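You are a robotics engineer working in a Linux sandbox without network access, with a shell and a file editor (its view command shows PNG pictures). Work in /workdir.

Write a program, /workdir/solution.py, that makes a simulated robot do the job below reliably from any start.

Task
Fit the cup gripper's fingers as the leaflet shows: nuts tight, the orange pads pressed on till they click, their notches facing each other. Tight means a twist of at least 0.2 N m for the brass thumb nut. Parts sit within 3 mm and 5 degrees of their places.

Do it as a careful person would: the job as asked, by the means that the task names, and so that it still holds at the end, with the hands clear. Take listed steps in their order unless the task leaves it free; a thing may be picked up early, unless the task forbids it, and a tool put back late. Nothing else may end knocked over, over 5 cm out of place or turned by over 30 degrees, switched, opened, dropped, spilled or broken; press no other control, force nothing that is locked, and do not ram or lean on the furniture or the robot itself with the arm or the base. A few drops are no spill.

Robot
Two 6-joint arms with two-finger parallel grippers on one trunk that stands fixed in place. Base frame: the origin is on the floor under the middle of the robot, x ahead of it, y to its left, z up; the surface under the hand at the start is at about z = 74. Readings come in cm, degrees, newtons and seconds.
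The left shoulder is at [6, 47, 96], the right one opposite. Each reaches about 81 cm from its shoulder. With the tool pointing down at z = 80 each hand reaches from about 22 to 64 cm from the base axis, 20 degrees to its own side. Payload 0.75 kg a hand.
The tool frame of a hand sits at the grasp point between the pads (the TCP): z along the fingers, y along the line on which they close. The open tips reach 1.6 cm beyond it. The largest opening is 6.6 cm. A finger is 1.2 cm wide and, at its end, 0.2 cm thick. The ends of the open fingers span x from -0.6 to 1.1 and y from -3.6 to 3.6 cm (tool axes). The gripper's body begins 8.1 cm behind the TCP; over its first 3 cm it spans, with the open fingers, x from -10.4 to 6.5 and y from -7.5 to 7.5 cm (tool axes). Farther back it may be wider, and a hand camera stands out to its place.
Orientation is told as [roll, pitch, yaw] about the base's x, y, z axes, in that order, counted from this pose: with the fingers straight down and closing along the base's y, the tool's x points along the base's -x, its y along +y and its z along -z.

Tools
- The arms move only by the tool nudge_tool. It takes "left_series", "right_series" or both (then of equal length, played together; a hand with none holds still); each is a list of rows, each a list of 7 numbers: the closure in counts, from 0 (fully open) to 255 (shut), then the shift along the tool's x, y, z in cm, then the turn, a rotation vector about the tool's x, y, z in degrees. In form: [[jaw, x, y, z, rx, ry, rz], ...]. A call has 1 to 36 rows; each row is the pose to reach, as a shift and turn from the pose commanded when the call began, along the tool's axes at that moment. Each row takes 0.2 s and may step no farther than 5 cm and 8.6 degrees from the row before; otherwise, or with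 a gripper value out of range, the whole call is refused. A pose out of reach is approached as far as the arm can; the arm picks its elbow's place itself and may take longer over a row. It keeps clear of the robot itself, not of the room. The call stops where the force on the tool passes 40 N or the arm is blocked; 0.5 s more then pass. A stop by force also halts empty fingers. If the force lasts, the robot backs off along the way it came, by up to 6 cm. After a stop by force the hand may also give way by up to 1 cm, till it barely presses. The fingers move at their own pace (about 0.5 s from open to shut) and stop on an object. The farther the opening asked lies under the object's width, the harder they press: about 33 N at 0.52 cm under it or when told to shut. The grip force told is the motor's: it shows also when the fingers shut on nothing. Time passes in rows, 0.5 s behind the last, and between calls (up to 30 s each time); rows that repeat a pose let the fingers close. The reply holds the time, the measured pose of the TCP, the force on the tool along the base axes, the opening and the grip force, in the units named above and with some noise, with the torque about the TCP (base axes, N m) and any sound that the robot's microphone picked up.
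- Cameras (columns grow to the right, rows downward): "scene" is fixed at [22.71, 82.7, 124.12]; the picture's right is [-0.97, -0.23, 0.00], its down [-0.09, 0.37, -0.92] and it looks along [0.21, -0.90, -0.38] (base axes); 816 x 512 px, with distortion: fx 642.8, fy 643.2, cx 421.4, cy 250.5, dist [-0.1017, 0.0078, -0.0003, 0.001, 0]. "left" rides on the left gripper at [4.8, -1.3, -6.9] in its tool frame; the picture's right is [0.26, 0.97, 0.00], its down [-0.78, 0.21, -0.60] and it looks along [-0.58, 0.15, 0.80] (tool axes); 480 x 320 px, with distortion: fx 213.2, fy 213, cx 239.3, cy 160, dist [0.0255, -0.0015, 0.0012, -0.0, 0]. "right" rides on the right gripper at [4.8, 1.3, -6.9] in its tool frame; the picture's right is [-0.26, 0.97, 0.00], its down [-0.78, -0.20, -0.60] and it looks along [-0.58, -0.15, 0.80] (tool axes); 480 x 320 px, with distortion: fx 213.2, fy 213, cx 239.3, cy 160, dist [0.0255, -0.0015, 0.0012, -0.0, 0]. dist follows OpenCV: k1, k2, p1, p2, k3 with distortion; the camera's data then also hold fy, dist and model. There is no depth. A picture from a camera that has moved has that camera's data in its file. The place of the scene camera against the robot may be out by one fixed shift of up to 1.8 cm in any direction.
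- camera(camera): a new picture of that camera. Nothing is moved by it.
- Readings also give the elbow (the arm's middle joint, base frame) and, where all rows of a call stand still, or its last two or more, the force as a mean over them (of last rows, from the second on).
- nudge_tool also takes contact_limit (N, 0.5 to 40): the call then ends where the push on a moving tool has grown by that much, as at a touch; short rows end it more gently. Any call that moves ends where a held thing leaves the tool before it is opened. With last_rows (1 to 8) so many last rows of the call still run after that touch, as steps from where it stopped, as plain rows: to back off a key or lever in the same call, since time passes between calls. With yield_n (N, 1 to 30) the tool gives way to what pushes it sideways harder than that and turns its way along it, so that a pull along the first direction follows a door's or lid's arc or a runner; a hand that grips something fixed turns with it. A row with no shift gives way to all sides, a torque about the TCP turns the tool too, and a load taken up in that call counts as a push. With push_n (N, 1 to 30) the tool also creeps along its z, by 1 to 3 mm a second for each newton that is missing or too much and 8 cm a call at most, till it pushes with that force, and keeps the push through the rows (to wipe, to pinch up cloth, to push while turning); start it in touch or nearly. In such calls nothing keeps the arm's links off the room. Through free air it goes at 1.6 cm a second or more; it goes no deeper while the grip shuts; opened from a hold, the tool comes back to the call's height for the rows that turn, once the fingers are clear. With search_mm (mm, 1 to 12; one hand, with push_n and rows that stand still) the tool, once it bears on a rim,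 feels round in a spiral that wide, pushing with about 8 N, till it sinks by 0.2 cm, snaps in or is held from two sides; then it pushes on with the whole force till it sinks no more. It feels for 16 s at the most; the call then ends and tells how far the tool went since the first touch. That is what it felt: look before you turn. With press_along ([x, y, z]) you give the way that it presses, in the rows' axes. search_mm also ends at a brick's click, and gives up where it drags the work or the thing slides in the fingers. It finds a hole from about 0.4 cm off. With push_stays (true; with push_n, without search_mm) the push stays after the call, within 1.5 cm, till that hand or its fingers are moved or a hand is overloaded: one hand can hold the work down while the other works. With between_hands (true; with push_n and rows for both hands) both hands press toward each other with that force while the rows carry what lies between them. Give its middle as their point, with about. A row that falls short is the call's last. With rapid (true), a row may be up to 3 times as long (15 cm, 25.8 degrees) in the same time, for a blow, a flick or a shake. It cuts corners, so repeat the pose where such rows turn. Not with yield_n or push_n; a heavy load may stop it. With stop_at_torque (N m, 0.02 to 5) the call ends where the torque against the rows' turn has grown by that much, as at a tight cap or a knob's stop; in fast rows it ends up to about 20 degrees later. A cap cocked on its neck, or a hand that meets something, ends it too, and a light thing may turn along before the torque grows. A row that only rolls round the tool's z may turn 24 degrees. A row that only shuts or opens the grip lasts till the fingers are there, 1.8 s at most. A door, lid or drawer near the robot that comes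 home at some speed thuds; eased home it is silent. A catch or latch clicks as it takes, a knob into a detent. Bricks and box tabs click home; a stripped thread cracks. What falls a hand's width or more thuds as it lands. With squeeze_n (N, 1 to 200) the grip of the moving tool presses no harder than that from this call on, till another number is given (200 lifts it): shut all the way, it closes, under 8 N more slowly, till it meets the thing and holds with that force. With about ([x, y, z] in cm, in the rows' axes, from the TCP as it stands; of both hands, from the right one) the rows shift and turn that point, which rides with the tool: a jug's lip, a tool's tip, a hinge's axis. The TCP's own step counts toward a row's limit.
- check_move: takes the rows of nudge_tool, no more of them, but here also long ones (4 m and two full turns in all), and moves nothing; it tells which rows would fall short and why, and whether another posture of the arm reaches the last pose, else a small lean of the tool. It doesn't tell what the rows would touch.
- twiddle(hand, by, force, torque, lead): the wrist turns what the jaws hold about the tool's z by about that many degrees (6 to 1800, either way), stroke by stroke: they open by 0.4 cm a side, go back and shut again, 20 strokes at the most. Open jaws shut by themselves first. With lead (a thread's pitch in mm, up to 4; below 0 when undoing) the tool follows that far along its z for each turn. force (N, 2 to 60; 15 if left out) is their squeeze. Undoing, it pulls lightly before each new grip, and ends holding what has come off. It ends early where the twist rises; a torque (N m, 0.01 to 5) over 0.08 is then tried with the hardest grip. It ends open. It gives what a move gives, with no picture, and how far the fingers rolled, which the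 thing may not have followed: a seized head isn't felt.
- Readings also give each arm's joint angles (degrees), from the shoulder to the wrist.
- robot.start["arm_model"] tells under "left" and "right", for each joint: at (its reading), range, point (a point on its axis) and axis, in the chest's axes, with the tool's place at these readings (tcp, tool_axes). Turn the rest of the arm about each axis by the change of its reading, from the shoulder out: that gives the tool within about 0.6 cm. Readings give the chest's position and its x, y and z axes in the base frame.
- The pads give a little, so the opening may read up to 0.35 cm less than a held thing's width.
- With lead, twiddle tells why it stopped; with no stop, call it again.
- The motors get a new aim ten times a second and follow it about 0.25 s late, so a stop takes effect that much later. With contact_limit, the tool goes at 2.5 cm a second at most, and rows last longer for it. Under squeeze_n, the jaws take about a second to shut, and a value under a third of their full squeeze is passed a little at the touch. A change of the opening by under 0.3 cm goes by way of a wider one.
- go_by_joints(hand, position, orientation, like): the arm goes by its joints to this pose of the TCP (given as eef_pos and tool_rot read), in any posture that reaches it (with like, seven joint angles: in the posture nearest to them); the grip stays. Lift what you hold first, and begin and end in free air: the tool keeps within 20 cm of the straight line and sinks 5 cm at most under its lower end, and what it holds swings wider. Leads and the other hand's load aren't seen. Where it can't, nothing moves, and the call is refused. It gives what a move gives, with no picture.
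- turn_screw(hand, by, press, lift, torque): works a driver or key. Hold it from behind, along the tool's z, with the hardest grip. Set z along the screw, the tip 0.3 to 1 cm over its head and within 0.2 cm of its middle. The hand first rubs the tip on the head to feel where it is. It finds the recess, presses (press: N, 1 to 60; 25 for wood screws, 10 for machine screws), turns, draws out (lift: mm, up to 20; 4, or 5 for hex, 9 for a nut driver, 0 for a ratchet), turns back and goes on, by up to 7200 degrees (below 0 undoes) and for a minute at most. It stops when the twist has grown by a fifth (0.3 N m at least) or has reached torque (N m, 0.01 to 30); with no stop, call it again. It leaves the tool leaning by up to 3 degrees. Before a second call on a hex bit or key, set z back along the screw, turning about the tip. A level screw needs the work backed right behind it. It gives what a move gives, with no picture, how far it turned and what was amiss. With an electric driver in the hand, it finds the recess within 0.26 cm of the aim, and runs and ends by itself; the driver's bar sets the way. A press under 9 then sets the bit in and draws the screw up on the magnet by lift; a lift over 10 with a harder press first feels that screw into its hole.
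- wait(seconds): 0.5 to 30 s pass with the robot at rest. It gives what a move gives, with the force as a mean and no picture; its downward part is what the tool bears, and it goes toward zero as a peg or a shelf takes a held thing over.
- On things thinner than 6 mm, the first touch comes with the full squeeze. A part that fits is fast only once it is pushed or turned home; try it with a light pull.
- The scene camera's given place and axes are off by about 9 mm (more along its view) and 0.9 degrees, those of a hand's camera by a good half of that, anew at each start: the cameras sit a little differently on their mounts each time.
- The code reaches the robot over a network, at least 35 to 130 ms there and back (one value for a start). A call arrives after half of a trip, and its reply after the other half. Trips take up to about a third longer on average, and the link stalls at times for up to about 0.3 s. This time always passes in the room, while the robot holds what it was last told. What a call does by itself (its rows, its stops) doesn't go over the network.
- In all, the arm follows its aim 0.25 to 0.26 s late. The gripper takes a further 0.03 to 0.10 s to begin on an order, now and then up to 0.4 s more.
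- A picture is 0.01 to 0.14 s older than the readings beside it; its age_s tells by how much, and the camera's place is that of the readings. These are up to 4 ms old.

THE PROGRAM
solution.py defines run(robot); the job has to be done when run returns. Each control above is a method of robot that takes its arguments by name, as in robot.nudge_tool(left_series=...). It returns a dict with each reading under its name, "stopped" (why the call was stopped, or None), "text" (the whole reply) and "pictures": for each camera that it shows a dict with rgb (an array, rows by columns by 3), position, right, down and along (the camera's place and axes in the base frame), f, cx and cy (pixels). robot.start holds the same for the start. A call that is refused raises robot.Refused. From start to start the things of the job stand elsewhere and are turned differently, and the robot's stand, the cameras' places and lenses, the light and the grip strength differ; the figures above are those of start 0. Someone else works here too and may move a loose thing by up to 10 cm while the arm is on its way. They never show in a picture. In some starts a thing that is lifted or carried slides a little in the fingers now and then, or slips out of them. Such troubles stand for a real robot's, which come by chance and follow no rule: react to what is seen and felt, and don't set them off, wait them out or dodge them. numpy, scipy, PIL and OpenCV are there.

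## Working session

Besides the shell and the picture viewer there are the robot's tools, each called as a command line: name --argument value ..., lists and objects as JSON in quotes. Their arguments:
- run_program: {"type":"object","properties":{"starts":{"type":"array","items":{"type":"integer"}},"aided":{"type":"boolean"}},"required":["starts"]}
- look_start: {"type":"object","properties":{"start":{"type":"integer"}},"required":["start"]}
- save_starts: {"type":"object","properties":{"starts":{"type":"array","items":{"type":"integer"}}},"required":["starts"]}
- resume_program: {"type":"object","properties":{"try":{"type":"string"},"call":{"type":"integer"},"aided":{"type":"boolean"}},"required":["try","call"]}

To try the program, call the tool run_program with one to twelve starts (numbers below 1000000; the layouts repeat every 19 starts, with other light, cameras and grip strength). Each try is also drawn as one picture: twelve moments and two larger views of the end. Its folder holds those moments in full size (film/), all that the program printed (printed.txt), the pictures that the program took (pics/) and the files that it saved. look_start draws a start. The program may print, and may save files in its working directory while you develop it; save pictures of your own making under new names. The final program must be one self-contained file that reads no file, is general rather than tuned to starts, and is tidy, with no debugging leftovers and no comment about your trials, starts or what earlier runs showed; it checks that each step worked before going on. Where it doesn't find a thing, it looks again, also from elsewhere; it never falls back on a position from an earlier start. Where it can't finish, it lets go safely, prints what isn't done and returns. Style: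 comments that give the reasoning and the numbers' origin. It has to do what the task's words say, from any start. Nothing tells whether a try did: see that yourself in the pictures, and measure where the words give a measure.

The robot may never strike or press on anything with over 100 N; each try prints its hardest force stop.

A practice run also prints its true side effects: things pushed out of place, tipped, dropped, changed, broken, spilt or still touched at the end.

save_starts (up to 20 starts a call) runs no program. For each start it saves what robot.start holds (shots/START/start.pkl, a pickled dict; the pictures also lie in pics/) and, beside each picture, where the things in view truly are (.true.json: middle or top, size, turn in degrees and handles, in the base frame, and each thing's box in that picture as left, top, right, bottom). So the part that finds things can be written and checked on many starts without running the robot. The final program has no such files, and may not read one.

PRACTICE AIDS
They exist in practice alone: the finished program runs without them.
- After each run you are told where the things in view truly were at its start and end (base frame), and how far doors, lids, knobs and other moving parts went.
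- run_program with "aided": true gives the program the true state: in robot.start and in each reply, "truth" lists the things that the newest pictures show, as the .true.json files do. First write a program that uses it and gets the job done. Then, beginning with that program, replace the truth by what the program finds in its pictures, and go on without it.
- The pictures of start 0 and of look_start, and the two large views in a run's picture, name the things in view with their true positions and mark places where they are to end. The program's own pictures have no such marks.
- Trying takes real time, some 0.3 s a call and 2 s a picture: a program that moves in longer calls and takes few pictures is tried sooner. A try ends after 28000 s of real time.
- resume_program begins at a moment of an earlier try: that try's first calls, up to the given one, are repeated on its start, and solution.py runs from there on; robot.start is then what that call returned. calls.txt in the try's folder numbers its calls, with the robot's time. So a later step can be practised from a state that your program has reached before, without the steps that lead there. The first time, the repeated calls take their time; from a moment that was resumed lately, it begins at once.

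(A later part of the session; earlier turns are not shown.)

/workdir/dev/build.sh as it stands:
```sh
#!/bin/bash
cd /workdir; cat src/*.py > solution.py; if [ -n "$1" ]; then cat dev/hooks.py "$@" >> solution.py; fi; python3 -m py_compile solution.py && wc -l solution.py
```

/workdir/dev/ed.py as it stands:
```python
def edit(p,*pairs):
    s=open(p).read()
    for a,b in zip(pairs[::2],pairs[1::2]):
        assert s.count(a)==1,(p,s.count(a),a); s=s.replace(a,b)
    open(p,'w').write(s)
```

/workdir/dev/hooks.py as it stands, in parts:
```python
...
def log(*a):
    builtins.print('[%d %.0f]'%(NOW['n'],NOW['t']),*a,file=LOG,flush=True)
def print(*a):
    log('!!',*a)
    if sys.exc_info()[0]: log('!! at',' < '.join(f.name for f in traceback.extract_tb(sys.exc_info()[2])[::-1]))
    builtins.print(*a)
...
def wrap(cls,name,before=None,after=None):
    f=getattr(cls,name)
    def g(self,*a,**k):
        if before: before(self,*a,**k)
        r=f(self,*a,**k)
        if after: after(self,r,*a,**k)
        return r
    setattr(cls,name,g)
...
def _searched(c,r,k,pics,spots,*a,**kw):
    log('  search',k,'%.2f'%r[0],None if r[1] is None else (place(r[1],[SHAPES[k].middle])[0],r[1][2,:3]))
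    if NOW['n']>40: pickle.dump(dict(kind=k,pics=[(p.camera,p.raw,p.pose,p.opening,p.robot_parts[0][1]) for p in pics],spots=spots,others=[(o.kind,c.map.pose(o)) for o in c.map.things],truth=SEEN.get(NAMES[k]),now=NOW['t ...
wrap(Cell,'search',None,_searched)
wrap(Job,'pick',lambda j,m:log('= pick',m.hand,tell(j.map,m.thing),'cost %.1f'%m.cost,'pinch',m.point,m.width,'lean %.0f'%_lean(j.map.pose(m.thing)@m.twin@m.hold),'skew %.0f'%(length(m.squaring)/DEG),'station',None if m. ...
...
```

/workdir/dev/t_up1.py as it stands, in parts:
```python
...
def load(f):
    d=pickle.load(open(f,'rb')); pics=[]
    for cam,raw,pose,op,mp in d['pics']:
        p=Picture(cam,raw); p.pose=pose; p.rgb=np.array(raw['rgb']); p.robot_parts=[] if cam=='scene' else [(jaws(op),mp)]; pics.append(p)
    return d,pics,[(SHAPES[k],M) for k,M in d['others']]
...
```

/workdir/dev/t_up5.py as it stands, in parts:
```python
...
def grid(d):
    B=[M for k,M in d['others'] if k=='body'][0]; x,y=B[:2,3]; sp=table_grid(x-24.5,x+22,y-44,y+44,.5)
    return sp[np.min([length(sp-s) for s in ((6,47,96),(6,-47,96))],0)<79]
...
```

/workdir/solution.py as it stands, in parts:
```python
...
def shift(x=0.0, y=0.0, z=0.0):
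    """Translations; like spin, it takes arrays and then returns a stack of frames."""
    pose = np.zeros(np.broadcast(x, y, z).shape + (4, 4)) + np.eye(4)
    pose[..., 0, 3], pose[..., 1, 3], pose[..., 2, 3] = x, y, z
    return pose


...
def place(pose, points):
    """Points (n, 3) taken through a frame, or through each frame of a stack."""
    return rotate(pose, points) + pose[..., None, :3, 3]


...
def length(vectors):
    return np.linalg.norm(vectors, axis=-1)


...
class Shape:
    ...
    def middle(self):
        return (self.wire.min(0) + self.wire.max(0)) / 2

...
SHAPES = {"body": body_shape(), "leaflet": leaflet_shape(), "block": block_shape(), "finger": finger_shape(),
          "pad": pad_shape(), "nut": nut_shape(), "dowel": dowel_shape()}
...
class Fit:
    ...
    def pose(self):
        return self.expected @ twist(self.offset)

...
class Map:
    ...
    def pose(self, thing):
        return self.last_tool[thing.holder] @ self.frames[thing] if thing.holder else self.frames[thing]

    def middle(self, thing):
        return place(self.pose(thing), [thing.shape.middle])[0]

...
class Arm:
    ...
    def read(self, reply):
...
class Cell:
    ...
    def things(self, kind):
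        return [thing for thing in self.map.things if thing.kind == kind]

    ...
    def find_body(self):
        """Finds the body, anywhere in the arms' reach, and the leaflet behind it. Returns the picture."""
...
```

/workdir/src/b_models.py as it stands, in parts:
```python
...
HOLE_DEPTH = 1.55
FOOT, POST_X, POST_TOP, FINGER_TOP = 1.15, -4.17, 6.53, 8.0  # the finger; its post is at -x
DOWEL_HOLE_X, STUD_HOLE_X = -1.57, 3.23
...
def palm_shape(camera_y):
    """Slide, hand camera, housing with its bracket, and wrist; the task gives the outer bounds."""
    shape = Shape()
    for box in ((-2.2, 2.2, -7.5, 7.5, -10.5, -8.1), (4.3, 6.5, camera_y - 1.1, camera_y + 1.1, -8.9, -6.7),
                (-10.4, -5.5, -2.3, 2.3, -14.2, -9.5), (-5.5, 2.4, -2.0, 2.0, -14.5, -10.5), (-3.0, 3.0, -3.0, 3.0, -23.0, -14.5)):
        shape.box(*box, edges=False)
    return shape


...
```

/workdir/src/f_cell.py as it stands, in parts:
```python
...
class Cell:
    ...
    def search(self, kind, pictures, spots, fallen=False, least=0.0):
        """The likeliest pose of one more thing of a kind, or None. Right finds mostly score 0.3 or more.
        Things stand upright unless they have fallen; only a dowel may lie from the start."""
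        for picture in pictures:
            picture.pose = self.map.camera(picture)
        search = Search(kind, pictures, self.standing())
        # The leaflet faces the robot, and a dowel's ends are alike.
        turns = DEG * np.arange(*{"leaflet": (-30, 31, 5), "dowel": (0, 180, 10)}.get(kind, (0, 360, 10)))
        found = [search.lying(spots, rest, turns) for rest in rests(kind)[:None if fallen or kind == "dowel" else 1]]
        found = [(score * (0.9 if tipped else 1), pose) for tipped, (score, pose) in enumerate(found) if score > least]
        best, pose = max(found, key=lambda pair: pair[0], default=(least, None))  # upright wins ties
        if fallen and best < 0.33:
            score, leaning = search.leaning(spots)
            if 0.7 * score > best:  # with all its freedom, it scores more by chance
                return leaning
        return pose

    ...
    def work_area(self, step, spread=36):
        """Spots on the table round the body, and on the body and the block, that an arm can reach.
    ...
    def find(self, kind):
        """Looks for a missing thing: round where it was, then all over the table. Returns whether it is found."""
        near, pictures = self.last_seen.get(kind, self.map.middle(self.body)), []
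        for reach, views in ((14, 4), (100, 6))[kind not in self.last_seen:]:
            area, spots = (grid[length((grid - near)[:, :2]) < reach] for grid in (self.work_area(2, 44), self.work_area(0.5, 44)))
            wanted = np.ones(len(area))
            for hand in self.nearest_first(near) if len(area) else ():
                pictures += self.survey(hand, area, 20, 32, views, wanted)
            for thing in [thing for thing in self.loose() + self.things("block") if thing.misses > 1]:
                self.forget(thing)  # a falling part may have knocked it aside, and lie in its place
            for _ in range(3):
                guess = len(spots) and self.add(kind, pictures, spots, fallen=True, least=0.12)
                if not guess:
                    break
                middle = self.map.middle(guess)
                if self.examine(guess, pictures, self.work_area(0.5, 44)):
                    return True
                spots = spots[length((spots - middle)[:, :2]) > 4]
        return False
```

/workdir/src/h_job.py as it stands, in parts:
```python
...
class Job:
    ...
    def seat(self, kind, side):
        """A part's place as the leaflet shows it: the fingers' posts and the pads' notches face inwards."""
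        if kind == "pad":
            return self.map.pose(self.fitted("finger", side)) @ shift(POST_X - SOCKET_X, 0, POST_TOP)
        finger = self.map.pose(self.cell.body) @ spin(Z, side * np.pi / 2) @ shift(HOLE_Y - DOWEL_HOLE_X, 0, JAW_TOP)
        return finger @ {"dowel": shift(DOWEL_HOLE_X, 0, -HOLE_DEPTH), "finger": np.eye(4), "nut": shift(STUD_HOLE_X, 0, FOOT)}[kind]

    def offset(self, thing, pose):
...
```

```bash
cd /workdir; python3 - <<'E'
exec(open('dev/ed.py').read())
edit('dev/hooks.py',"""log('  search',k,'%.2f'%r[0],None if r[1] is None else (place(r[1],[SHAPES[k].middle])[0],r[1][2,:3]))""",
"""log('  search',k,SCORES[:],None if r is None else (place(r,[SHAPES[k].middle])[0],r[2,:3])); SCORES.clear()""",
"wrap(Cell,'search',None,_searched)","SCORES=[]\nwrap(Cell,'search',None,_searched)\nwrap(Search,'polish',None,lambda s,r,*a:SCORES.append(round(float(r[0]),2)))")
E
dev/build.sh; python3 dev/unused.py
cat > dev/t_first2.py <<'E'
import sys,pickle,os,json,glob,copy,time,numpy as np
exec(compile(open(sys.argv[1]).read(),'solution.py','exec'))
np.set_printoptions(precision=1,suppress=True)
class R:
    class Refused(Exception): pass
    def __init__(s,st): s.start=copy.deepcopy(st)
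    def camera(s,camera): return s.start
    def nudge_tool(s,**k): return s.start
for d in sorted(glob.glob('/workdir/shots/*'),key=lambda d:int(d.split('/')[-1])):
    st=pickle.load(open(d+'/start.pkl','rb')); r=R(st); c=Cell(r); t0=time.process_time()
    try: p=c.find_body(); L=c.things('leaflet')[0]; o='%s %s %.0f %s %.0f'%(p.camera,c.map.middle(c.body),np.degrees(np.arctan2(*c.map.pose(c.body)[1::-1,0]))%180,c.map.middle(L),np.degrees(np.arctan2(*c.map.pose(L)[1::-1,0])))
    except Trouble as t: o='NONE'
    print(d.split('/')[-1],o,'%.0fs'%(time.process_time()-t0),flush=True)
E
(OMP_NUM_THREADS=1 python3 dev/t_first2.py solution.py > /tmp/f_new.txt &
OMP_NUM_THREADS=1 python3 dev/t_first2.py dev/old/solution_031.py > /tmp/f_old.txt; wait); paste /tmp/f_new.txt /tmp/f_old.txt
```

```text
2059 solution.py
unused def run
longest [127, 127, 128, 130, 130, 131, 131, 133] 3
0 scene [50.2 -2.  80.7] 0 [72.9 -3.5 87.4] -3 3s	0 scene [50.2 -2.  80.7] 0 [73.  -3.5 87.4] -3 3s
1 scene [47.  14.5 80.7] 0 [71.7 16.2 87.4] 1 3s	1 scene [46.8 14.5 80.7] 0 [71.5 16.2 87.4] 1 3s
2 scene [45.6 -2.9 80.7] 180 [ 67.7 -10.   87.4] 0 3s	2 scene [45.6 -2.8 80.7] 180 [ 67.7 -10.   87.4] 0 3s
3 scene [48.7 -2.2 80.7] 179 [ 72.1 -12.   87.4] -6 3s	3 scene [48.7 -2.2 80.7] 180 [ 72.2 -12.   87.4] -6 3s
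4 scene [49.4  8.8 80.7] 0 [72.5 -1.6 87.4] 8 3s	4 scene [49.4  8.8 80.7] 0 [72.4 -1.6 87.4] 8 2s
5 scene [ 56.9 -12.1  80.7] 1 [ 81.  -12.   87.4] 1 3s	5 scene [ 56.7 -12.2  80.7] 1 [ 80.8 -12.2  87.4] 1 2s
6 scene [55.3  4.1 80.7] 179 [74.7 12.9 87.4] -7 3s	6 scene [55.4  4.1 80.7] 179 [74.8 12.7 87.4] -7 2s
7 scene [54.1  3.  80.7] 180 [77.2  4.9 87.4] -3 3s	7 scene [54.1  3.  80.7] 180 [77.1  5.  87.4] -3 2s
8 scene [52.9  4.  80.7] 1 [74.1 -2.2 87.4] -5 3s	8 scene [52.9  4.  80.7] 1 [74.1 -2.2 87.4] -5 3s
9 scene [51.2 -2.3 80.7] 180 [66.   9.8 87.4] 0 3s	9 scene [51.1 -2.3 80.7] 180 [65.9  9.8 87.4] 0 3s
10 scene [52.7 -9.7 80.7] 1 [ 69.7 -21.8  87.4] -2 3s	10 scene [52.7 -9.8 80.7] 1 [ 69.8 -22.   87.4] -2 2s
11 scene [52.3 -9.  80.7] 179 [ 73.1 -18.   87.4] -3 3s	11 scene [52.3 -9.  80.7] 179 [ 73.1 -18.   87.4] -2 3s
12 scene [47.1  4.  80.7] 180 [72.2  6.6 87.4] -0 3s	12 scene [47.1  4.  80.7] 180 [72.1  6.6 87.4] -0 3s
13 scene [45.3 -1.3 80.7] 0 [ 65.9 -11.9  87.4] -5 3s	13 scene [45.4 -1.4 80.7] 0 [ 66.1 -12.1  87.4] -5 3s
14 scene [57.6 -8.  80.7] 180 [77.   2.1 87.4] 11 2s	14 scene [57.6 -8.1 80.7] 180 [77.   2.  87.4] 11 3s
15 scene [49.  -1.1 80.7] 1 [70.4 11.2 87.4] 10 2s	15 scene [49.  -1.1 80.7] 1 [70.4 11.2 87.4] 10 3s
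16 scene [54.7  2.7 80.7] 179 [76.6  9.  87.4] 18 2s	16 scene [54.7  2.7 80.7] 179 [76.6  9.1 87.4] 18 2s
17 scene [45.  -6.2 80.7] 180 [ 67.9 -11.6  87.4] 4 2s	17 scene [45.  -6.2 80.7] 180 [ 68.  -11.6  87.4] 4 2s
18 scene [55.7  3.6 80.7] 0 [79.   0.  87.4] 3 2s	18 scene [55.6  3.7 80.7] 0 [78.8  0.2 87.4] 3 3s
```

```bash
cd /workdir; cat src/c_vision.py; awk 'length>130{print FILENAME": "FNR": "length}' src/*.py
```

```text
# ------------------------------------------------------------------------------------- pictures

class Picture:
    """One picture, with the camera's pose as read and, once it is fitted, as it truly was."""

    SLANTS = 8  # edge directions that are told apart

    def __init__(self, camera, data):
        self.camera = camera
        self.develop(cv2.GaussianBlur(np.array(data["rgb"], np.float32), (0, 0), 0.6))
        self.size = np.array(self.image.shape[1::-1])
        self.focal = np.array([data["f"], data.get("fy", data["f"])])
        self.centre = np.array([data["cx"], data["cy"]])
        self.distortion = np.array(data.get("dist", np.zeros(5)), float)
        self.read = shift(*data["position"])
        axes = np.array([data["right"], data["down"], data["along"]]).T
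        self.read[:3, :3] = Rotation.from_matrix(axes).as_matrix()
        self.pose = self.read
        self.joints = None  # of the arm that carries the camera
        self.robot_parts = []  # (shape, pose in the camera's frame) of what the robot hides

    def develop(self, rgb):
        """Colour masks, and channels for edges. Log ratios red/green and green/blue are -0.2, 0.13 on the
        mat, 0.0, 0.06 on steel, 0.2, 1.25 on brass and 0.6, 1.0 on the pads. Steel mirrors the mat and
        differs from it mostly in the first, which shadows and highlights don't change; so that is raised."""
        red, green, blue = cv2.split(rgb + 1)
        warm, yellow = np.log(red / green), np.log(green / blue)
        mat = np.median(warm[(warm < -0.12) & (yellow > 0.03)][::7].tolist() + [-0.2])
        self.tints = dict.fromkeys(SHAPES, (warm > mat + 0.045) & (warm < 0.2) & (yellow < 0.35))
        self.tints.update(pad=(warm > 0.42) & (yellow > 0.45), nut=(warm > 0.0) & (warm < 0.42) & (yellow > 0.55))
        self.dark = cv2.morphologyEx(np.uint8(rgb.max(2) < 60), cv2.MORPH_OPEN, np.ones((15, 15))) > 0
        warmth = 260 * (red - np.float32(np.exp(mat)) * green) / np.maximum(np.maximum(red, green), 70)
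        self.image = cv2.merge([0.58 * (red + green + blue), warmth, 0.7 * (red - blue)])
        self.edges = self.edge_maps()

    def project(self, points):
        """Pixels of points given in the camera's frame (OpenCV's lens model)."""
        depth = np.maximum(points[..., 2], 1e-3)
        x, y = (points[..., 0] / depth).clip(-2, 2), (points[..., 1] / depth).clip(-2, 2)
        (k1, k2, p1, p2), r2 = self.distortion[:4], x * x + y * y
        radial = 1 + r2 * (k1 + k2 * r2)
        return np.stack([x * radial + 2 * p1 * x * y + p2 * (r2 + 2 * x * x),
                         y * radial + 2 * p2 * x * y + p1 * (r2 + 2 * y * y)], -1) * self.focal + self.centre

    def contains(self, pixels):
        return ((pixels > 3) & (pixels < self.size - 4)).all(-1)

    def index(self, pixels):
        whole = (pixels + 0.5).astype(int).clip(0, self.size - 1)
        return whole[..., 1], whole[..., 0]

    def slant(self, across):
        return np.round(np.arctan2(across[..., 1], across[..., 0]) / np.pi * self.SLANTS).astype(int) % self.SLANTS

    def normals(self, points, directions):
        along = unit(self.project(points + 0.01 * directions) - self.project(points))
        return along[..., ::-1] * (1, -1)

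    def edge_maps(self):
        """For each direction, how clearly (0 to 255) an edge runs that way; 6 grey levels a pixel give a half."""
        gx, gy = (cv2.Sobel(self.image, -1, dx, 1 - dx, scale=1 / 8) for dx in (1, 0))
        xx, xy, yy = (cv2.transform(a * b, np.ones((1, 3))) for a, b in ((gx, gx), (gx, gy), (gy, gy)))
        angles = np.float32(np.arange(self.SLANTS) * np.pi / self.SLANTS)
        across = [np.sqrt(abs(xx * c * c + 2 * xy * c * s + yy * s * s)) for c, s in zip(np.cos(angles), np.sin(angles))]
        clear = (np.maximum(across[i] - 1.2 * across[i - self.SLANTS // 2] - 1.5, 0) for i in range(self.SLANTS))
        return np.array([np.uint8(255 * c / (c + 6)) for c in clear])

    def widened_edges(self):
        """The edge maps widened by 0, 1 and 2 pixels to each side."""
        return [self.edges] + [np.array([cv2.dilate(m, np.ones((size, size))) for m in self.edges]) for size in (3, 5)]

    def depths(self, blockers):
        """For each pixel, how far the view is free of the (shape, pose in the camera's frame) pairs."""
        grid = np.mgrid[:self.size[1]:4, :self.size[0]:4][::-1].reshape(2, -1).T + 1.5
        lens = np.array([[self.focal[0], 0, self.centre[0]], [0, self.focal[1], self.centre[1]], [0, 0, 1]])
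        rays = np.c_[cv2.undistortPoints(grid[:, None].copy(), lens, self.distortion)[:, 0], np.ones(len(grid))]
        depth = np.full(len(grid), 200.0)
        for shape, pose in blockers:
            back = invert(pose)
            depth = np.minimum(depth, shape.entry(back[:3, 3], rotate(back, rays), 0.1))
        return np.float32(depth).reshape(-(-self.size[1] // 4), -1).repeat(4, 0).repeat(4, 1)

    def nearest_edges(self, pixels, normals, reach, shiny):
        """The way along each normal to the likeliest edge (NaN for none), and that edge's contrast."""
        steps = np.arange(-reach - 1, reach + 1.01, 0.5)
        line = pixels[:, None] + steps[:, None] * normals[:, None]
        profile = sum(cv2.remap(self.image, np.float32(line + k * normals[:, None, ::-1] * (1, -1)), None,
                                cv2.INTER_LINEAR, borderMode=cv2.BORDER_REPLICATE) for k in (-1, 0, 1)) / 3
        change = (profile[:, 2:] - profile[:, :-2]) / np.sqrt(3)
        slope = length(change * (0.35 if shiny else 1, 1, 1))  # highlights make false edges, so colour counts more
        before, here, after, steps = slope[:, :-2], slope[:, 1:-1], slope[:, 2:], steps[2:-2]
        peak = (here >= before) & (here > after) & (length(change[:, 1:-1]) > 2)  # the grain gives up to 2 grey levels
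        best = np.arange(len(here)), (peak * np.sqrt(here) * np.exp(-0.5 * (steps / (0.6 * reach)) ** 2)).argmax(1)
        fine = 0.25 * (before - after)[best] / np.minimum((before - 2 * here + after)[best], -1e-6)
        return np.where(peak[best], steps[best[1]] + fine, np.nan), here[best]


class Fit:
    """A shape fitted to the edges of one picture, starting from an expected pose and its spread."""

    def __init__(self, picture, shape, expected, spread, blockers, seed=0):
        self.picture, self.shape, self.expected, self.blockers = picture, shape, expected, blockers
        self.spread, self.offset, self.shiny = spread, np.zeros(6), shape is SHAPES["dowel"]
        self.count = self.match = self.blur = 0
        self.least = 0.46 if self.shiny else 0.53
        self.sample()
        if self.count >= 8:
            self.blur = np.sqrt(np.einsum("ij,jk,ik->i", self.slopes, spread, self.slopes).mean())
            if self.blur > 1.5:
                self.rough_search(np.random.default_rng(seed))
            for reach in (3.5, 2.5, 2.0):
                if self.sample() >= 8:
                    self.refine(reach)

    @property
    def pose(self):
        return self.expected @ twist(self.offset)

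    @property
    def good(self):
        """Right fits match 0.65 to 0.95 of the edges, or less on a dowel, whose sides mirror the table.
        The wider the search, the more edges match by chance."""
        return self.match > self.least + 0.015 * min(self.blur, 8) and self.surprise < 5

    @property
    def evidence(self):
        """For choosing between poses: the length of the edges found, less that of those missed.
        Edges that fall together in the picture count once."""
        if not self.match:
            return 0
        crowd = np.exp(-0.5 * (length(self.pixels - self.pixels[:, None]) / 2) ** 2).sum(1)
        return ((self.hits - 0.6) / crowd).sum()

    def sample(self):
        """Picks edge points 3 pixels apart that nothing hides, and how the pose moves them."""
        picture, pose = self.picture, self.pose
        points, directions, ids = self.shape.outline(invert(pose)[:3, 3], 3 / picture.focal[0])
        seen = place(pose, points)
        keep = np.flatnonzero(picture.contains(picture.project(seen)))
        for shape, where in self.blockers:
            back = invert(where)
            keep = keep[~shape.hides(back[:3, 3], place(back, seen[keep]), grow=0.08, short=0.3)]
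        self.points, self.ids, self.count, self.match = points[keep], ids[keep], len(keep), 0
        self.shares = np.bincount(self.ids)[self.ids] ** -0.6  # long edges alone fit in many places
        self.pixels = picture.project(seen[keep])
        self.normals = picture.normals(seen[keep], rotate(pose, directions[keep]))
        moved = picture.project(place(pose @ twist(1e-4 * np.eye(6)), self.points))
        self.slopes = ((moved - self.pixels) * self.normals).sum(-1).T / 1e-4
        return self.count

    def rough_search(self, random):
        """Draws poses from the spread and closes in on those whose edges lie on the picture's."""
        picture, shares = self.picture, np.cumsum(self.shares)
        every = np.unique(np.searchsorted(shares, np.linspace(0, shares[-1], 150)))
        points, slants = self.points[every], picture.slant(self.normals[every])
        low = (self.pixels.min(0) - 4 * self.blur - 12).astype(int).clip(0)
        high = (self.pixels.max(0) + 4 * self.blur + 12).astype(int).clip(None, picture.size)
        maps = np.float32(picture.edges[:, low[1]:high[1], low[0]:high[0]])
        maps = [m - cv2.blur(m, (21, 21)) for m in maps]  # clutter counts for nothing
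        spread = 2 * self.spread
        for width in np.geomspace(np.clip(self.blur / 3, 1.2, 4), 1, 4 if self.blur < 5 else 8):
            soft = np.array([cv2.GaussianBlur(m, (0, 0), width) for m in maps])
            tries = random.multivariate_normal(self.offset, spread, 500 if self.blur < 5 else 2000, check_valid="ignore")
            pixels = picture.project(place(self.expected @ twist(tries), points))
            column, row = np.moveaxis((pixels - low + 0.5).astype(int).clip(0, high - low - 1), -1, 0)
            best = tries[np.argsort(-soft[slants, row, column].sum(1))[:30]]
            self.offset, spread = best[:4].mean(0), 1.3 * np.cov(best.T)

    def refine(self, reach):
        """One robust least-squares step. Shading shifts a whole edge by some 0.35 pixels, so an edge
        counts as two measurements at most; edges that crowd each other are easily mistaken."""
        gaps, contrast = self.picture.nearest_edges(self.pixels, self.normals, reach, self.shiny)
        found, gaps = np.isfinite(gaps), np.nan_to_num(gaps)
        weights = found * contrast / (contrast + 8) / np.maximum(np.bincount(self.ids)[self.ids] / 2, 2) / 0.35 ** 2
        pairs = cKDTree(self.pixels).query_pairs(3.5, output_type="ndarray")
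        a, b = pairs.T
        crowded = (self.ids[a] != self.ids[b]) & (abs((self.normals[a] * self.normals[b]).sum(1)) > 0.9)
        weights[pairs[crowded].ravel()] *= 0.2
        wanted = gaps + self.slopes @ self.offset
        for _ in range(6):
            robust = weights / (1 + ((wanted - self.slopes @ self.offset) / (reach / 4)) ** 2)
            self.information = self.slopes.T @ (self.slopes * robust[:, None])
            self.offset = self.spread @ np.linalg.solve(np.eye(6) + self.information @ self.spread,
                                                        self.slopes.T @ (robust * wanted))
        left = wanted - self.slopes @ self.offset
        self.pull = self.slopes.T @ (robust * left)
        self.surprise = np.sqrt(abs(self.offset @ self.pull))  # in standard deviations of the spread
        self.hits = found & (abs(left) < 1.0)
        self.match = np.average(self.hits, weights=self.shares)


# -------------------------------------------------------------------------------------- the map

class Thing:
    def __init__(self, kind):
        self.kind, self.shape = kind, SHAPES[kind]
        self.holder = None  # the hand that carries it; its pose is then kept in the tool frame
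        self.side = None  # the side of the body on which it has been fitted
        self.sight = None  # True or False where the last picture showed it, or showed it missing
        self.misses = 0  # how many pictures have shown it missing since it was last seen


class Map:
    """Poses of things, cameras and arms in one Kalman filter. Each entry has six error terms.

    A hand camera truly is at base * links(readings + offsets) * sway * mount. Base, offsets and
    mount are fixed for a start. Sway is the little that they leave, and fades as the arm moves.
    """

    SWAY = np.r_[[0.05] * 3, [0.12 * DEG] * 3]

    def __init__(self, start):
        self.frames, self.slots, self.spread, self.things = {}, {}, np.zeros((0, 0)), []
        self.shoulders, self.mounts, self.offsets, self.last_tool = {}, {}, {}, {}
        self.target = None  # the thing that is being fetched or carried
        # The spreads are the task's figures for cameras and readings, taken a little wide.
        self.enter("scene", Picture("scene", start["pictures"]["scene"]).read, [1.2, 1.2, 1.5] + [1.0 * DEG] * 3)
        for hand in ("left", "right"):
            self.shoulders[hand] = shift(*np.add(start["chest position"], start["arm_model"][hand]["point"][1]))
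            self.mounts[hand] = invert(tool_reading(start, hand)) @ Picture(hand, start["pictures"][hand]).read
            self.offsets[hand], self.last_tool[hand] = np.zeros(6), np.eye(4)
            self.enter((hand, "base"), self.shoulders[hand], [0.5] * 3 + [0.3 * DEG] * 3)
            self.enter((hand, "offsets"), None, np.array([1.0, 0.8, 0.8, 3.5, 3.0, 3.5]) * DEG)
            self.enter((hand, "sway"), np.eye(4), self.SWAY)
            self.enter((hand, "mount"), self.mounts[hand], [0.35, 0.35, 0.6] + [0.35 * DEG] * 3)
        self.priors = {key: self.spread[slot, slot].copy() for key, slot in self.slots.items()}

    def enter(self, key, pose, deviations):
        """Sets an entry, unrelated to all others."""
        if key not in self.slots:
            self.slots[key] = slice(len(self.spread), len(self.spread) + 6)
            self.spread = np.pad(self.spread, (0, 6))
        slot = self.slots[key]
        self.frames[key] = pose
        self.spread[slot] = self.spread[:, slot] = 0
        self.spread[slot, slot] = np.diag(np.square(deviations))

    def admit(self, thing, frame, spread):
        """Adds to a thing's spread that of a twist in a frame on it. A round thing's own turn is left out."""
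        axes, slot = adjoint(frame), self.slots[thing]
        if thing.kind in ROUND:
            axes[5] = 0
        self.spread[slot, slot] += axes @ spread @ axes.T

    def loosen(self, thing, slide, rise, tilt, turn):
        """Admits that a thing may have moved: sideways, up, and about level and upright axes."""
        self.admit(thing, invert(self.pose(thing)) @ shift(*self.middle(thing)),
                   np.diag(np.square([slide, slide, rise, tilt, tilt, turn])))

    def loosen_held(self, thing, slide, swing):
        """Admits that a thing may have slid between the fingertips, or swung about the pinch."""
        self.admit(thing, invert(self.frames[thing]) @ shift(TIP_X, 0, PAD_Z),
                   np.diag(np.square([slide, slide / 3, slide, swing / 3, swing, swing / 3])))

    def put(self, thing, pose, *looseness):
        if thing not in self.things:
            self.things.append(thing)
        thing.holder = None
        self.enter(thing, pose, np.zeros(6))
        self.loosen(thing, *looseness)

    def put_in_hand(self, thing, hand, pose, *looseness):
        thing.holder = hand
        self.enter(thing, pose, np.zeros(6))
        self.loosen_held(thing, *looseness)

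    def tool(self, hand, joints):
        return self.frames[hand, "base"] @ links(joints + self.offsets[hand])[-1] @ self.frames[hand, "sway"]

    def joints(self, hand, tools):
        """The joint readings at which the tool truly has these poses."""
        from_base = invert(self.frames[hand, "base"]) @ tools @ invert(self.frames[hand, "sway"])
        return joints_for(from_base) - self.offsets[hand]

    def pose(self, thing):
        return self.last_tool[thing.holder] @ self.frames[thing] if thing.holder else self.frames[thing]

    def middle(self, thing):
        return place(self.pose(thing), [thing.shape.middle])[0]

    def camera(self, picture):
        hand = picture.camera
        return self.frames[hand] if hand == "scene" else self.tool(hand, picture.joints) @ self.frames[hand, "mount"]

    def moved(self, hand, joints):
        """Takes note of an arm's move: its sway is another one after some 15 cm or 40 degrees."""
        way = untwist(invert(self.last_tool[hand]) @ self.tool(hand, joints))
        keep, slot = np.exp(-length(way[:3]) / 15 - length(way[3:]) / (40 * DEG)), self.slots[hand, "sway"]
        self.frames[hand, "sway"] = twist(keep * untwist(self.frames[hand, "sway"]))
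        self.spread[slot] *= keep
        self.spread[:, slot] *= keep
        self.spread[slot, slot] += np.diag((1 - keep ** 2) * self.SWAY ** 2)
        self.last_tool[hand] = self.tool(hand, joints)

    def effect(self, key, pose):
        """The twist that the error terms give an entry which stands at this pose."""
        out = np.zeros((6, len(self.spread)))
        out[:, self.slots[key]] = adjoint(pose)
        return out

    def tool_effect(self, hand, joints):
        base = self.frames[hand, "base"]
        out = self.effect((hand, "base"), base) + self.effect((hand, "sway"), self.tool(hand, joints))
        out[:, self.slots[hand, "offsets"]] = adjoint(base) @ joint_twists(joints + self.offsets[hand])
        return out

    def in_view(self, picture, thing):
        """A thing's pose in a camera's frame (for None, the tool's), and how the error terms move it."""
        hand = picture.camera
        if thing is None or thing.holder == hand:
            mount = self.frames[hand, "mount"]
            pose = np.eye(4) if thing is None else self.frames[thing]
            effect = (0 if thing is None else self.effect(thing, pose)) - self.effect((hand, "mount"), mount)
            return invert(mount) @ pose, adjoint(invert(pose)) @ effect
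        camera, pose = self.camera(picture), self.frames[thing]
        effect = self.effect(thing, pose) - self.effect(hand if hand == "scene" else (hand, "mount"), camera)
        if hand != "scene":
            effect -= self.tool_effect(hand, picture.joints)
        return invert(camera) @ pose, adjoint(invert(pose)) @ effect

    def fit(self, picture, thing, change=np.eye(4)):
        """Fits a thing (for None, the open fingers) where it is expected, or with its frame changed."""
        expected, effect = self.in_view(picture, thing)
        expected, effect = expected @ change, adjoint(invert(change)) @ effect
        spread = effect @ self.spread @ effect.T
        if thing is None:
            return Fit(picture, OPEN_JAWS, expected, spread, [])
        others = [other for other in self.things if other is not thing and other.holder in (None, picture.camera)]
        back = invert(self.camera(picture))
        blockers = picture.robot_parts + [(other.shape, back @ self.pose(other)) for other in others]
        fit = Fit(picture, thing.shape, expected, spread, blockers)
        for seed in range(1, 1 + min(int(fit.blur / 3), 4)):  # a wide search may end in the wrong place
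            fit = max(fit, Fit(picture, thing.shape, expected, spread, blockers, seed), key=lambda fit: fit.match)
        return fit

    def absorb(self, fit, thing):
        """The filter's update, made twice over since the first errors are large."""
        total = np.zeros(len(self.spread))
        for _ in range(2):
            pose, effect = self.in_view(fit.picture, thing)
            gain = self.spread @ effect.T @ np.linalg.inv(np.eye(6) + fit.information @ effect @ self.spread @ effect.T)
            step = gain @ (fit.pull - fit.information @ (untwist(invert(fit.pose) @ pose) - effect @ total)) - total
            total += step
            for key, slot in self.slots.items():
                if self.frames[key] is None:
                    self.offsets[key[0]] = self.offsets[key[0]] + step[slot]
                else:
                    self.frames[key] = self.frames[key] @ twist(step[slot])
        self.spread -= gain @ fit.information @ effect @ self.spread
        self.spread = (self.spread + self.spread.T) / 2
        if fit.picture.joints is not None:
            self.last_tool[fit.picture.camera] = self.tool(fit.picture.camera, fit.picture.joints)

    def study(self, camera, data, opening=None):
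        """Fits all that is known to a new picture, large things first, and returns the picture."""
        picture = Picture(camera, data)
        if camera != "scene":
            picture.joints = joints_for(invert(self.shoulders[camera]) @ picture.read @ invert(self.mounts[camera]))
            self.moved(camera, picture.joints)
            if opening > FULL_OPENING - 0.1:  # the open fingers show where the camera sits on the hand
                fit = self.fit(picture, None)
                if fit.match > 0.6 and fit.surprise < 6:
                    self.absorb(fit, None)
            picture.robot_parts = [(jaws(opening), invert(self.frames[camera, "mount"]))]
        for thing in sorted(self.things, key=lambda thing: list(SHAPES).index(thing.kind)):
            self.check(picture, thing)
        picture.pose = self.camera(picture)
        return picture

    def distrust(self, camera):
        """Gives back half of the first doubt about a camera and its arm, after a fit that misled."""
        for key, prior in self.priors.items():
            if camera in (key, key[0]):
                self.spread[self.slots[key], self.slots[key]] += prior / 4

    def second_thoughts(self, fit, thing):
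        """A thing mostly stays as it was, which tells more than one picture can. So a slide, in the
        fingers or on the table, is only admitted where it fits clearly better, and a swing only
        where nothing else fits: along the line of sight a swing is easily imagined."""
        for slide, swing, enough in ((0.5, 0.5 * DEG, 0.3), (0.6, 15 * DEG, 0.1)):
            if fit.count < 8 or fit.match > fit.least + enough:
                break
            before = self.spread.copy()
            if thing.holder:
                self.loosen_held(thing, slide, swing)
            else:
                self.loosen(thing, slide, 0, 0, swing)
            wider = self.fit(fit.picture, thing)
            if wider.good and wider.match > fit.match + 0.2:
                fit = wider
            else:
                self.spread = before
        return fit

    def check(self, picture, thing):
        """Takes a thing's fit if it is good; a poor one in plain view means that the thing is gone."""
        thing.sight = None
        if thing.holder not in (None, picture.camera):
            return
        fit = self.fit(picture, thing)
        if thing.kind == "body" and fit.count > 100 and not fit.good:  # it is bolted down: the fault is ours
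            self.distrust(picture.camera)
            fit = self.fit(picture, thing)
        if thing is self.target:
            fit = self.second_thoughts(fit, thing)
        if fit.count < 8 or fit.blur > fit.count / 3 and not thing.holder:
            return  # too little shows to be told from its surroundings
        if fit.good:
            self.absorb(fit, thing)
            thing.sight, thing.misses = True, 0
            if thing.kind == "leaflet":  # its print is full of false edges, so it must not sway the calibration
                self.loosen(thing, 0.7, 0.1, 0.2 * DEG, 1 * DEG)
        elif fit.count > 20 and fit.match < 0.75 * fit.least:
            thing.sight, thing.misses = False, thing.misses + 1

    def rethink(self, thing, pictures, margin=0):
        """Turns a thing to a lookalike pose, if one fits better by the margin. Returns whether it did."""
        def evidence(change):
            return sum(self.fit(picture, thing, change).evidence for picture in pictures)

        self.loosen(thing, 0.1, 0.02, 0.1 * DEG, 1 * DEG)
        change = max(invert(self.pose(thing)) @ lookalikes(thing.kind, self.pose(thing)), key=evidence)
        if better := evidence(change) > max(evidence(np.eye(4)), 0) + margin + 1e-3:
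            self.put(thing, self.pose(thing) @ change, 0.2, 0.05, 0.5 * DEG, 3 * DEG)
        return better

src/b_models.py: 128: 131
src/f_cell.py: 312: 131
src/h_job.py: 31: 133
```

```bash
cd /workdir; python3 - <<'E'
exec(open('dev/ed.py').read())
edit('src/b_models.py','''                (-10.4, -5.5, -2.3, 2.3, -14.2, -9.5), (-5.5, 2.4, -2.0, 2.0, -14.5, -10.5), (-3.0, 3.0, -3.0, 3.0, -23.0, -14.5)):
''','''                (-10.4, -5.5, -2.3, 2.3, -14.2, -9.5), (-5.5, 2.4, -2.0, 2.0, -14.5, -10.5),
                (-3.0, 3.0, -3.0, 3.0, -23.0, -14.5)):
''')
edit('src/f_cell.py','''        near, pictures = self.last_seen.get(kind, self.map.middle(self.body)), []
''','''        near, pictures = self.last_seen.get(kind, self.map.middle(self.body)), []
''',
'''            area, spots = (grid[length((grid - near)[:, :2]) < reach] for grid in (self.work_area(2, 44), self.work_area(0.5, 44)))
''','''            grids = self.work_area(2, 44), self.work_area(0.5, 44)
            area, spots = (grid[length((grid - near)[:, :2]) < reach] for grid in grids)
''',
'''or None. Right finds mostly score 0.3 or more.''','''or None. On half-clear edges, a true one scores 0.3.''')
edit('src/h_job.py','''        return finger @ {"dowel": shift(DOWEL_HOLE_X, 0, -HOLE_DEPTH), "finger": np.eye(4), "nut": shift(STUD_HOLE_X, 0, FOOT)}[kind]
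''','''        on_finger = {"dowel": (DOWEL_HOLE_X, 0, -HOLE_DEPTH), "finger": (0, 0, 0), "nut": (STUD_HOLE_X, 0, FOOT)}
        return finger @ shift(*on_finger[kind])
''')
edit('src/f_cell.py','''or None. On half-clear edges, a true one scores 0.3.''','''or None. A true find scores about 0.3 or more.''')
E
dev/build.sh; python3 dev/unused.py; cp -r src dev/old/src_035; cp solution.py dev/old/solution_035.py; md5sum solution.py
```

```text
2062 solution.py
unused def run
longest [125, 125, 126, 127, 127, 128, 130, 130] 0
a1b83fd889cbf9256f879ca8b3f634d2  solution.py
```

run_program --starts '[1010,1011,1012,1013,1014,1015,1016,1017,1018,1019]'

```text
start 1010: the program ran to its end; ended at 908 s after 571 calls; force stops 0; side effects: none; picture: runs/035_start1010/film.png
truly, at the start (base frame, cm): steel dowel middle [43.5, -15.0, 76.2], turned -140.0 degrees; gripper finger middle [45.8, -33.4, 78.0], turned -29.0 degrees; steel dowel middle [59.6, 26.3, 76.2], turned -134.0 degrees; gripper finger middle [35.6, -20.2, 78.0], turned 1.0 degrees; brass thumb nut middle [34.5, -11.7, 74.8], turned 47.0 degrees; finger pad middle [36.2, 4.7, 75.5], turned -119.0 degrees; brass thumb nut middle [27.6, -12.0, 74.8], turned -100.0 degrees; finger pad middle [39.0, 10.9, 75.5], turned 139.0 degrees; dowel block middle [46.8, 19.5, 75.1], turned -90.0 degrees
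truly, at the end (base frame, cm): gripper finger middle [50.3, -9.7, 88.0], turned -90.0 degrees; steel dowel middle [50.3, 4.2, 84.6], turned -165.0 degrees; gripper finger middle [50.3, 5.8, 88.0], turned 90.0 degrees; brass thumb nut middle [50.3, -13.0, 86.0], turned 19.0 degrees; finger pad middle [50.3, -5.1, 92.1], turned -90.0 degrees; brass thumb nut middle [50.3, 9.0, 86.0], turned -110.0 degrees; finger pad middle [50.3, 1.3, 92.1], turned 89.0 degrees; scrap tray middle [46.3, -58.0, 75.6], turned -90.0 degrees
Trying again, since the pad has slipped out
Done: dowels and fingers seated, nuts tightened, pads clicked on.

start 1011: the program ran to its end; ended at 960 s after 574 calls; force stops 0; side effects: none; picture: runs/035_start1011/film.png
truly, at the start (base frame, cm): steel dowel middle [26.7, 33.2, 76.2], turned -95.0 degrees; gripper finger middle [39.3, -11.8, 78.0], turned -129.0 degrees; steel dowel middle [61.7, 24.0, 76.2], turned 64.0 degrees; gripper finger middle [40.2, -24.6, 78.0], turned 155.0 degrees; brass thumb nut middle [58.8, -17.9, 74.8], turned 161.0 degrees; finger pad middle [58.2, -4.0, 75.5], turned -124.0 degrees; brass thumb nut middle [34.9, 7.3, 74.8], turned 176.0 degrees; finger pad middle [35.9, 2.5, 75.5], turned -93.0 degrees; dowel block middle [46.8, 29.5, 75.1], turned -90.0 degrees; leaflet middle [75.0, -2.4, 87.3], turned -83.0 degrees
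truly, at the end (base frame, cm): steel dowel middle [50.3, 14.2, 84.6], turned -80.0 degrees; gripper finger middle [50.2, 0.2, 88.0], turned -90.0 degrees; steel dowel middle [50.3, 1.8, 84.6], turned 79.0 degrees; gripper finger middle [50.2, 15.7, 88.0], turned 90.0 degrees; brass thumb nut middle [50.3, -3.0, 86.0], turned 152.0 degrees; finger pad middle [50.2, 4.7, 92.1], turned -89.0 degrees; brass thumb nut middle [50.3, 19.0, 86.0], turned 175.0 degrees; finger pad middle [50.2, 11.2, 92.1], turned 90.0 degrees; scrap tray middle [46.3, -48.0, 75.6], turned -90.0 degrees; red coupler middle [49.4, 61.5, 74.9], turned 0.0 degrees
Done: dowels and fingers seated, nuts tightened, pads clicked on.

start 1012: the program ran to its end; ended at 1155 s after 661 calls; force stops 0; side effects: none; picture: runs/035_start1012/film.png
truly, at the start (base frame, cm): steel dowel middle [42.5, 0.7, 76.2], turned -48.0 degrees; gripper finger middle [44.7, -19.5, 78.0], turned -85.0 degrees; steel dowel middle [41.9, 4.0, 76.2], turned -118.0 degrees; gripper finger middle [60.8, -28.0, 78.0], turned -91.0 degrees; brass thumb nut middle [55.7, -31.2, 74.8], turned -13.0 degrees; finger pad middle [54.2, -39.4, 75.5], turned -71.0 degrees; brass thumb nut middle [43.0, -5.9, 74.8], turned 170.0 degrees; finger pad middle [47.8, 1.6, 75.5], turned -89.0 degrees; dowel block middle [51.8, 9.5, 75.1], turned -90.0 degrees
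truly, at the end (base frame, cm): steel dowel middle [55.3, -5.8, 84.6], turned -62.0 degrees; gripper finger middle [55.4, -4.3, 88.0], turned 90.0 degrees; brass thumb nut middle [55.3, -1.0, 86.0], turned -97.0 degrees; finger pad middle [55.4, -15.2, 92.1], turned -90.0 degrees; brass thumb nut middle [55.3, -23.0, 86.0], turned 123.0 degrees; finger pad middle [55.4, -8.8, 92.1], turned 91.0 degrees
Done: dowels and fingers seated, nuts tightened, pads clicked on.

start 1013: the program ran to its end; ended at 1011 s after 566 calls; force stops 0; side effects: none; picture: runs/035_start1013/film.png
truly, at the start (base frame, cm): steel dowel middle [41.2, 20.0, 76.2], turned -120.0 degrees; gripper finger middle [36.7, -19.1, 78.0], turned -118.0 degrees; steel dowel middle [62.2, 30.8, 76.2], turned 44.0 degrees; gripper finger middle [39.4, 11.5, 78.0], turned -38.0 degrees; brass thumb nut middle [55.8, 17.9, 74.8], turned 15.0 degrees; finger pad middle [44.8, -6.2, 75.5], turned -113.0 degrees; brass thumb nut middle [48.8, -28.0, 74.8], turned 163.0 degrees; finger pad middle [41.6, 32.2, 75.5], turned -45.0 degrees; dowel block middle [51.8, 24.5, 75.1], turned -90.0 degrees
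truly, at the end (base frame, cm): gripper finger middle [55.2, -4.8, 88.0], turned -90.0 degrees; steel dowel middle [55.3, 9.2, 84.6], turned 24.0 degrees; gripper finger middle [55.3, 10.8, 88.0], turned 90.0 degrees; brass thumb nut middle [55.3, 14.0, 86.0], turned -18.0 degrees; finger pad middle [55.2, -0.2, 92.1], turned -89.0 degrees; brass thumb nut middle [55.3, -8.0, 86.0], turned 19.0 degrees; finger pad middle [55.3, 6.3, 92.1], turned 90.0 degrees; scrap tray middle [51.3, -53.0, 75.6], turned -90.0 degrees; red coupler middle [54.4, 56.5, 74.9], turned 0.0 degrees
Done: dowels and fingers seated, nuts tightened, pads clicked on.

start 1014: the program ran to its end; ended at 1129 s after 700 calls; force stops 0; side effects: none; picture: runs/035_start1014/film.png
truly, at the start (base frame, cm): steel dowel middle [50.6, 14.7, 76.2], turned 152.0 degrees; gripper finger middle [64.9, 7.4, 78.0], turned 91.0 degrees; steel dowel middle [40.3, 1.8, 76.2], turned -86.0 degrees; gripper finger middle [45.3, 3.7, 78.0], turned 86.0 degrees; brass thumb nut middle [39.6, -8.9, 74.8], turned 178.0 degrees; finger pad middle [33.4, -19.0, 75.5], turned 2.0 degrees; brass thumb nut middle [47.9, -8.4, 74.8], turned -122.0 degrees; finger pad middle [61.4, 17.9, 75.5], turned -168.0 degrees; dowel block middle [51.8, 24.5, 75.1], turned -90.0 degrees
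truly, at the end (base frame, cm): steel dowel middle [55.3, 9.3, 84.6], turned 122.0 degrees; gripper finger middle [55.3, -4.7, 88.0], turned -91.0 degrees; gripper finger middle [55.2, 10.8, 88.0], turned 89.0 degrees; brass thumb nut middle [55.3, 14.0, 86.0], turned 96.0 degrees; finger pad middle [55.4, -0.1, 92.1], turned -90.0 degrees; brass thumb nut middle [55.3, -8.0, 86.0], turned -140.0 degrees; finger pad middle [55.2, 6.3, 92.1], turned 90.0 degrees; scrap tray middle [51.3, -53.0, 75.6], turned -90.0 degrees
Trying again, since something may have been moved
Done: dowels and fingers seated, nuts tightened, pads clicked on.

start 1015: the program ran to its end; ended at 1045 s after 613 calls; force stops 0; side effects: none; picture: runs/035_start1015/film.png
truly, at the start (base frame, cm): steel dowel middle [42.3, -7.4, 76.2], turned 0.0 degrees; gripper finger middle [35.9, 19.6, 78.0], turned -61.0 degrees; steel dowel middle [66.4, 24.1, 76.2], turned 160.0 degrees; gripper finger middle [44.1, 7.2, 78.0], turned -101.0 degrees; brass thumb nut middle [48.4, -27.7, 74.8], turned 136.0 degrees; finger pad middle [54.7, -18.8, 75.5], turned -37.0 degrees; brass thumb nut middle [51.6, -12.4, 74.8], turned -158.0 degrees; finger pad middle [37.7, 2.9, 75.5], turned 109.0 degrees; dowel block middle [51.8, 24.5, 75.1], turned -90.0 degrees
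truly, at the end (base frame, cm): gripper finger middle [55.3, 10.8, 88.0], turned 90.0 degrees; steel dowel middle [55.3, 9.2, 84.6], turned 153.0 degrees; gripper finger middle [55.2, -4.7, 88.0], turned -90.0 degrees; brass thumb nut middle [55.3, -8.0, 86.0], turned -142.0 degrees; finger pad middle [55.2, -0.2, 92.1], turned -90.0 degrees; brass thumb nut middle [55.3, 14.0, 86.0], turned 114.0 degrees; finger pad middle [55.3, 6.3, 92.1], turned 90.0 degrees; scrap tray middle [51.3, -53.0, 75.6], turned -90.0 degrees
Done: dowels and fingers seated, nuts tightened, pads clicked on.

start 1016: the program ran to its end; ended at 938 s after 575 calls; force stops 0; side effects: none; picture: runs/035_start1016/film.png
truly, at the start (base frame, cm): steel dowel middle [37.7, -11.3, 76.2], turned -139.0 degrees; gripper finger middle [62.0, -16.0, 78.0], turned -22.0 degrees; steel dowel middle [37.0, 26.6, 76.2], turned -7.0 degrees; gripper finger middle [30.3, -0.7, 78.0], turned -54.0 degrees; brass thumb nut middle [41.8, -10.1, 74.8], turned 13.0 degrees; finger pad middle [34.8, -32.5, 75.5], turned 172.0 degrees; brass thumb nut middle [41.6, -22.6, 74.8], turned 156.0 degrees; finger pad middle [29.9, 10.5, 75.5], turned -163.0 degrees; dowel block middle [46.8, 19.5, 75.1], turned -90.0 degrees
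truly, at the end (base frame, cm): steel dowel middle [50.3, -8.2, 84.6], turned -144.0 degrees; gripper finger middle [50.3, -9.8, 88.0], turned -90.0 degrees; steel dowel middle [50.3, 4.2, 84.6], turned 125.0 degrees; gripper finger middle [50.4, 5.7, 88.0], turned 90.0 degrees; brass thumb nut middle [50.3, 9.0, 86.0], turned 40.0 degrees; finger pad middle [50.4, 1.1, 92.1], turned 90.0 degrees; brass thumb nut middle [50.3, -13.0, 86.0], turned 108.0 degrees; finger pad middle [50.3, -5.2, 92.1], turned -90.0 degrees; red coupler middle [49.4, 51.5, 74.9], turned 0.0 degrees; scrap tray middle [46.3, -58.0, 75.6], turned -90.0 degrees
Trying again, since something may have been moved
Trying again, since something may have been moved
Done: dowels and fingers seated, nuts tightened, pads clicked on.

start 1017: the program ran to its end; ended at 992 s after 591 calls; force stops 0; side effects: none; picture: runs/035_start1017/film.png
truly, at the start (base frame, cm): steel dowel middle [45.6, 6.7, 76.2], turned 158.0 degrees; gripper finger middle [28.0, 5.4, 78.0], turned -97.0 degrees; steel dowel middle [37.9, 18.0, 76.2], turned -31.0 degrees; gripper finger middle [37.9, 6.8, 78.0], turned 93.0 degrees; brass thumb nut middle [35.1, -24.4, 74.8], turned -2.0 degrees; finger pad middle [42.4, -20.3, 75.5], turned -110.0 degrees; brass thumb nut middle [29.0, -21.7, 74.8], turned 131.0 degrees; finger pad middle [55.5, 22.7, 75.5], turned -103.0 degrees; dowel block middle [46.8, 14.5, 75.1], turned -90.0 degrees; leaflet middle [68.9, -19.2, 87.3], turned -92.0 degrees
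truly, at the end (base frame, cm): steel dowel middle [50.3, -13.2, 84.6], turned -116.0 degrees; gripper finger middle [50.3, -14.8, 88.0], turned -91.0 degrees; gripper finger middle [50.4, 0.8, 88.0], turned 90.0 degrees; brass thumb nut middle [50.3, -18.0, 86.0], turned -94.0 degrees; finger pad middle [50.3, -10.2, 92.1], turned -91.0 degrees; brass thumb nut middle [50.3, 4.0, 86.0], turned -127.0 degrees; finger pad middle [50.4, -3.8, 92.1], turned 90.0 degrees; red coupler middle [49.4, 46.5, 74.9], turned 0.0 degrees; scrap tray middle [46.3, -63.0, 75.6], turned -90.0 degrees
Trying again, since the finger has slipped out
Done: dowels and fingers seated, nuts tightened, pads clicked on.

start 1018: the program ran to its end; ended at 1064 s after 593 calls; force stops 0; side effects: none; picture: runs/035_start1018/film.png
truly, at the start (base frame, cm): steel dowel middle [59.4, -6.8, 76.2], turned -112.0 degrees; gripper finger middle [34.1, -18.6, 78.0], turned 2.0 degrees; steel dowel middle [28.5, 15.5, 76.2], turned 170.0 degrees; gripper finger middle [34.4, 0.8, 78.0], turned -56.0 degrees; brass thumb nut middle [36.8, -27.5, 74.8], turned 99.0 degrees; finger pad middle [30.2, -28.9, 75.5], turned 91.0 degrees; brass thumb nut middle [54.8, -27.4, 74.8], turned -143.0 degrees; finger pad middle [46.0, 20.8, 75.5], turned 4.0 degrees; dowel block middle [46.8, 9.5, 75.1], turned -90.0 degrees; leaflet middle [72.8, -20.9, 87.3], turned -92.0 degrees; scrap tray middle [46.3, -68.0, 75.6], turned -90.0 degrees
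truly, at the end (base frame, cm): steel dowel middle [50.3, -18.2, 84.6], turned 169.0 degrees; gripper finger middle [50.4, -4.3, 88.0], turned 91.0 degrees; gripper finger middle [50.3, -19.7, 88.0], turned -91.0 degrees; brass thumb nut middle [50.3, -23.0, 86.0], turned 55.0 degrees; finger pad middle [50.4, -15.2, 92.1], turned -91.0 degrees; brass thumb nut middle [50.3, -1.0, 86.0], turned 127.0 degrees; finger pad middle [50.4, -8.8, 92.1], turned 90.0 degrees; red coupler middle [49.4, 41.5, 74.9], turned 0.0 degrees
Done: dowels and fingers seated, nuts tightened, pads clicked on.

start 1019: the program ran to its end; ended at 861 s after 579 calls; force stops 0; side effects: none; picture: runs/035_start1019/film.png
truly, at the start (base frame, cm): steel dowel middle [37.6, 4.0, 74.6], turned 91.0 degrees; gripper finger middle [36.8, -21.1, 78.0], turned 101.0 degrees; steel dowel middle [35.5, 9.1, 76.2], turned 2.0 degrees; gripper finger middle [30.4, 17.5, 78.0], turned -98.0 degrees; brass thumb nut middle [25.6, 8.5, 74.8], turned -4.0 degrees; finger pad middle [29.8, -14.6, 75.5], turned -88.0 degrees; brass thumb nut middle [44.5, -26.0, 74.8], turned 174.0 degrees; finger pad middle [46.3, -12.1, 75.5], turned 29.0 degrees; dowel block middle [41.8, 24.5, 75.1], turned -90.0 degrees; leaflet middle [72.2, 5.7, 87.3], turned -90.0 degrees
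truly, at the end (base frame, cm): steel dowel middle [45.3, -3.2, 84.6], turned -101.0 degrees; gripper finger middle [45.3, -4.7, 88.0], turned -90.0 degrees; steel dowel middle [45.3, 9.2, 84.6], turned 11.0 degrees; gripper finger middle [45.3, 10.8, 88.0], turned 90.0 degrees; brass thumb nut middle [45.3, 14.0, 86.0], turned -74.0 degrees; finger pad middle [45.3, -0.1, 92.1], turned -90.0 degrees; brass thumb nut middle [45.3, -8.0, 86.0], turned 150.0 degrees; finger pad middle [45.2, 6.3, 92.1], turned 90.0 degrees; scrap tray middle [41.3, -53.0, 75.6], turned -90.0 degrees; red coupler middle [44.4, 56.5, 74.9], turned 0.0 degrees
Trying again, since the grip on the nut missed
Trying again, since the nut is not where it was
Done: dowels and fingers seated, nuts tightened, pads clicked on.
```

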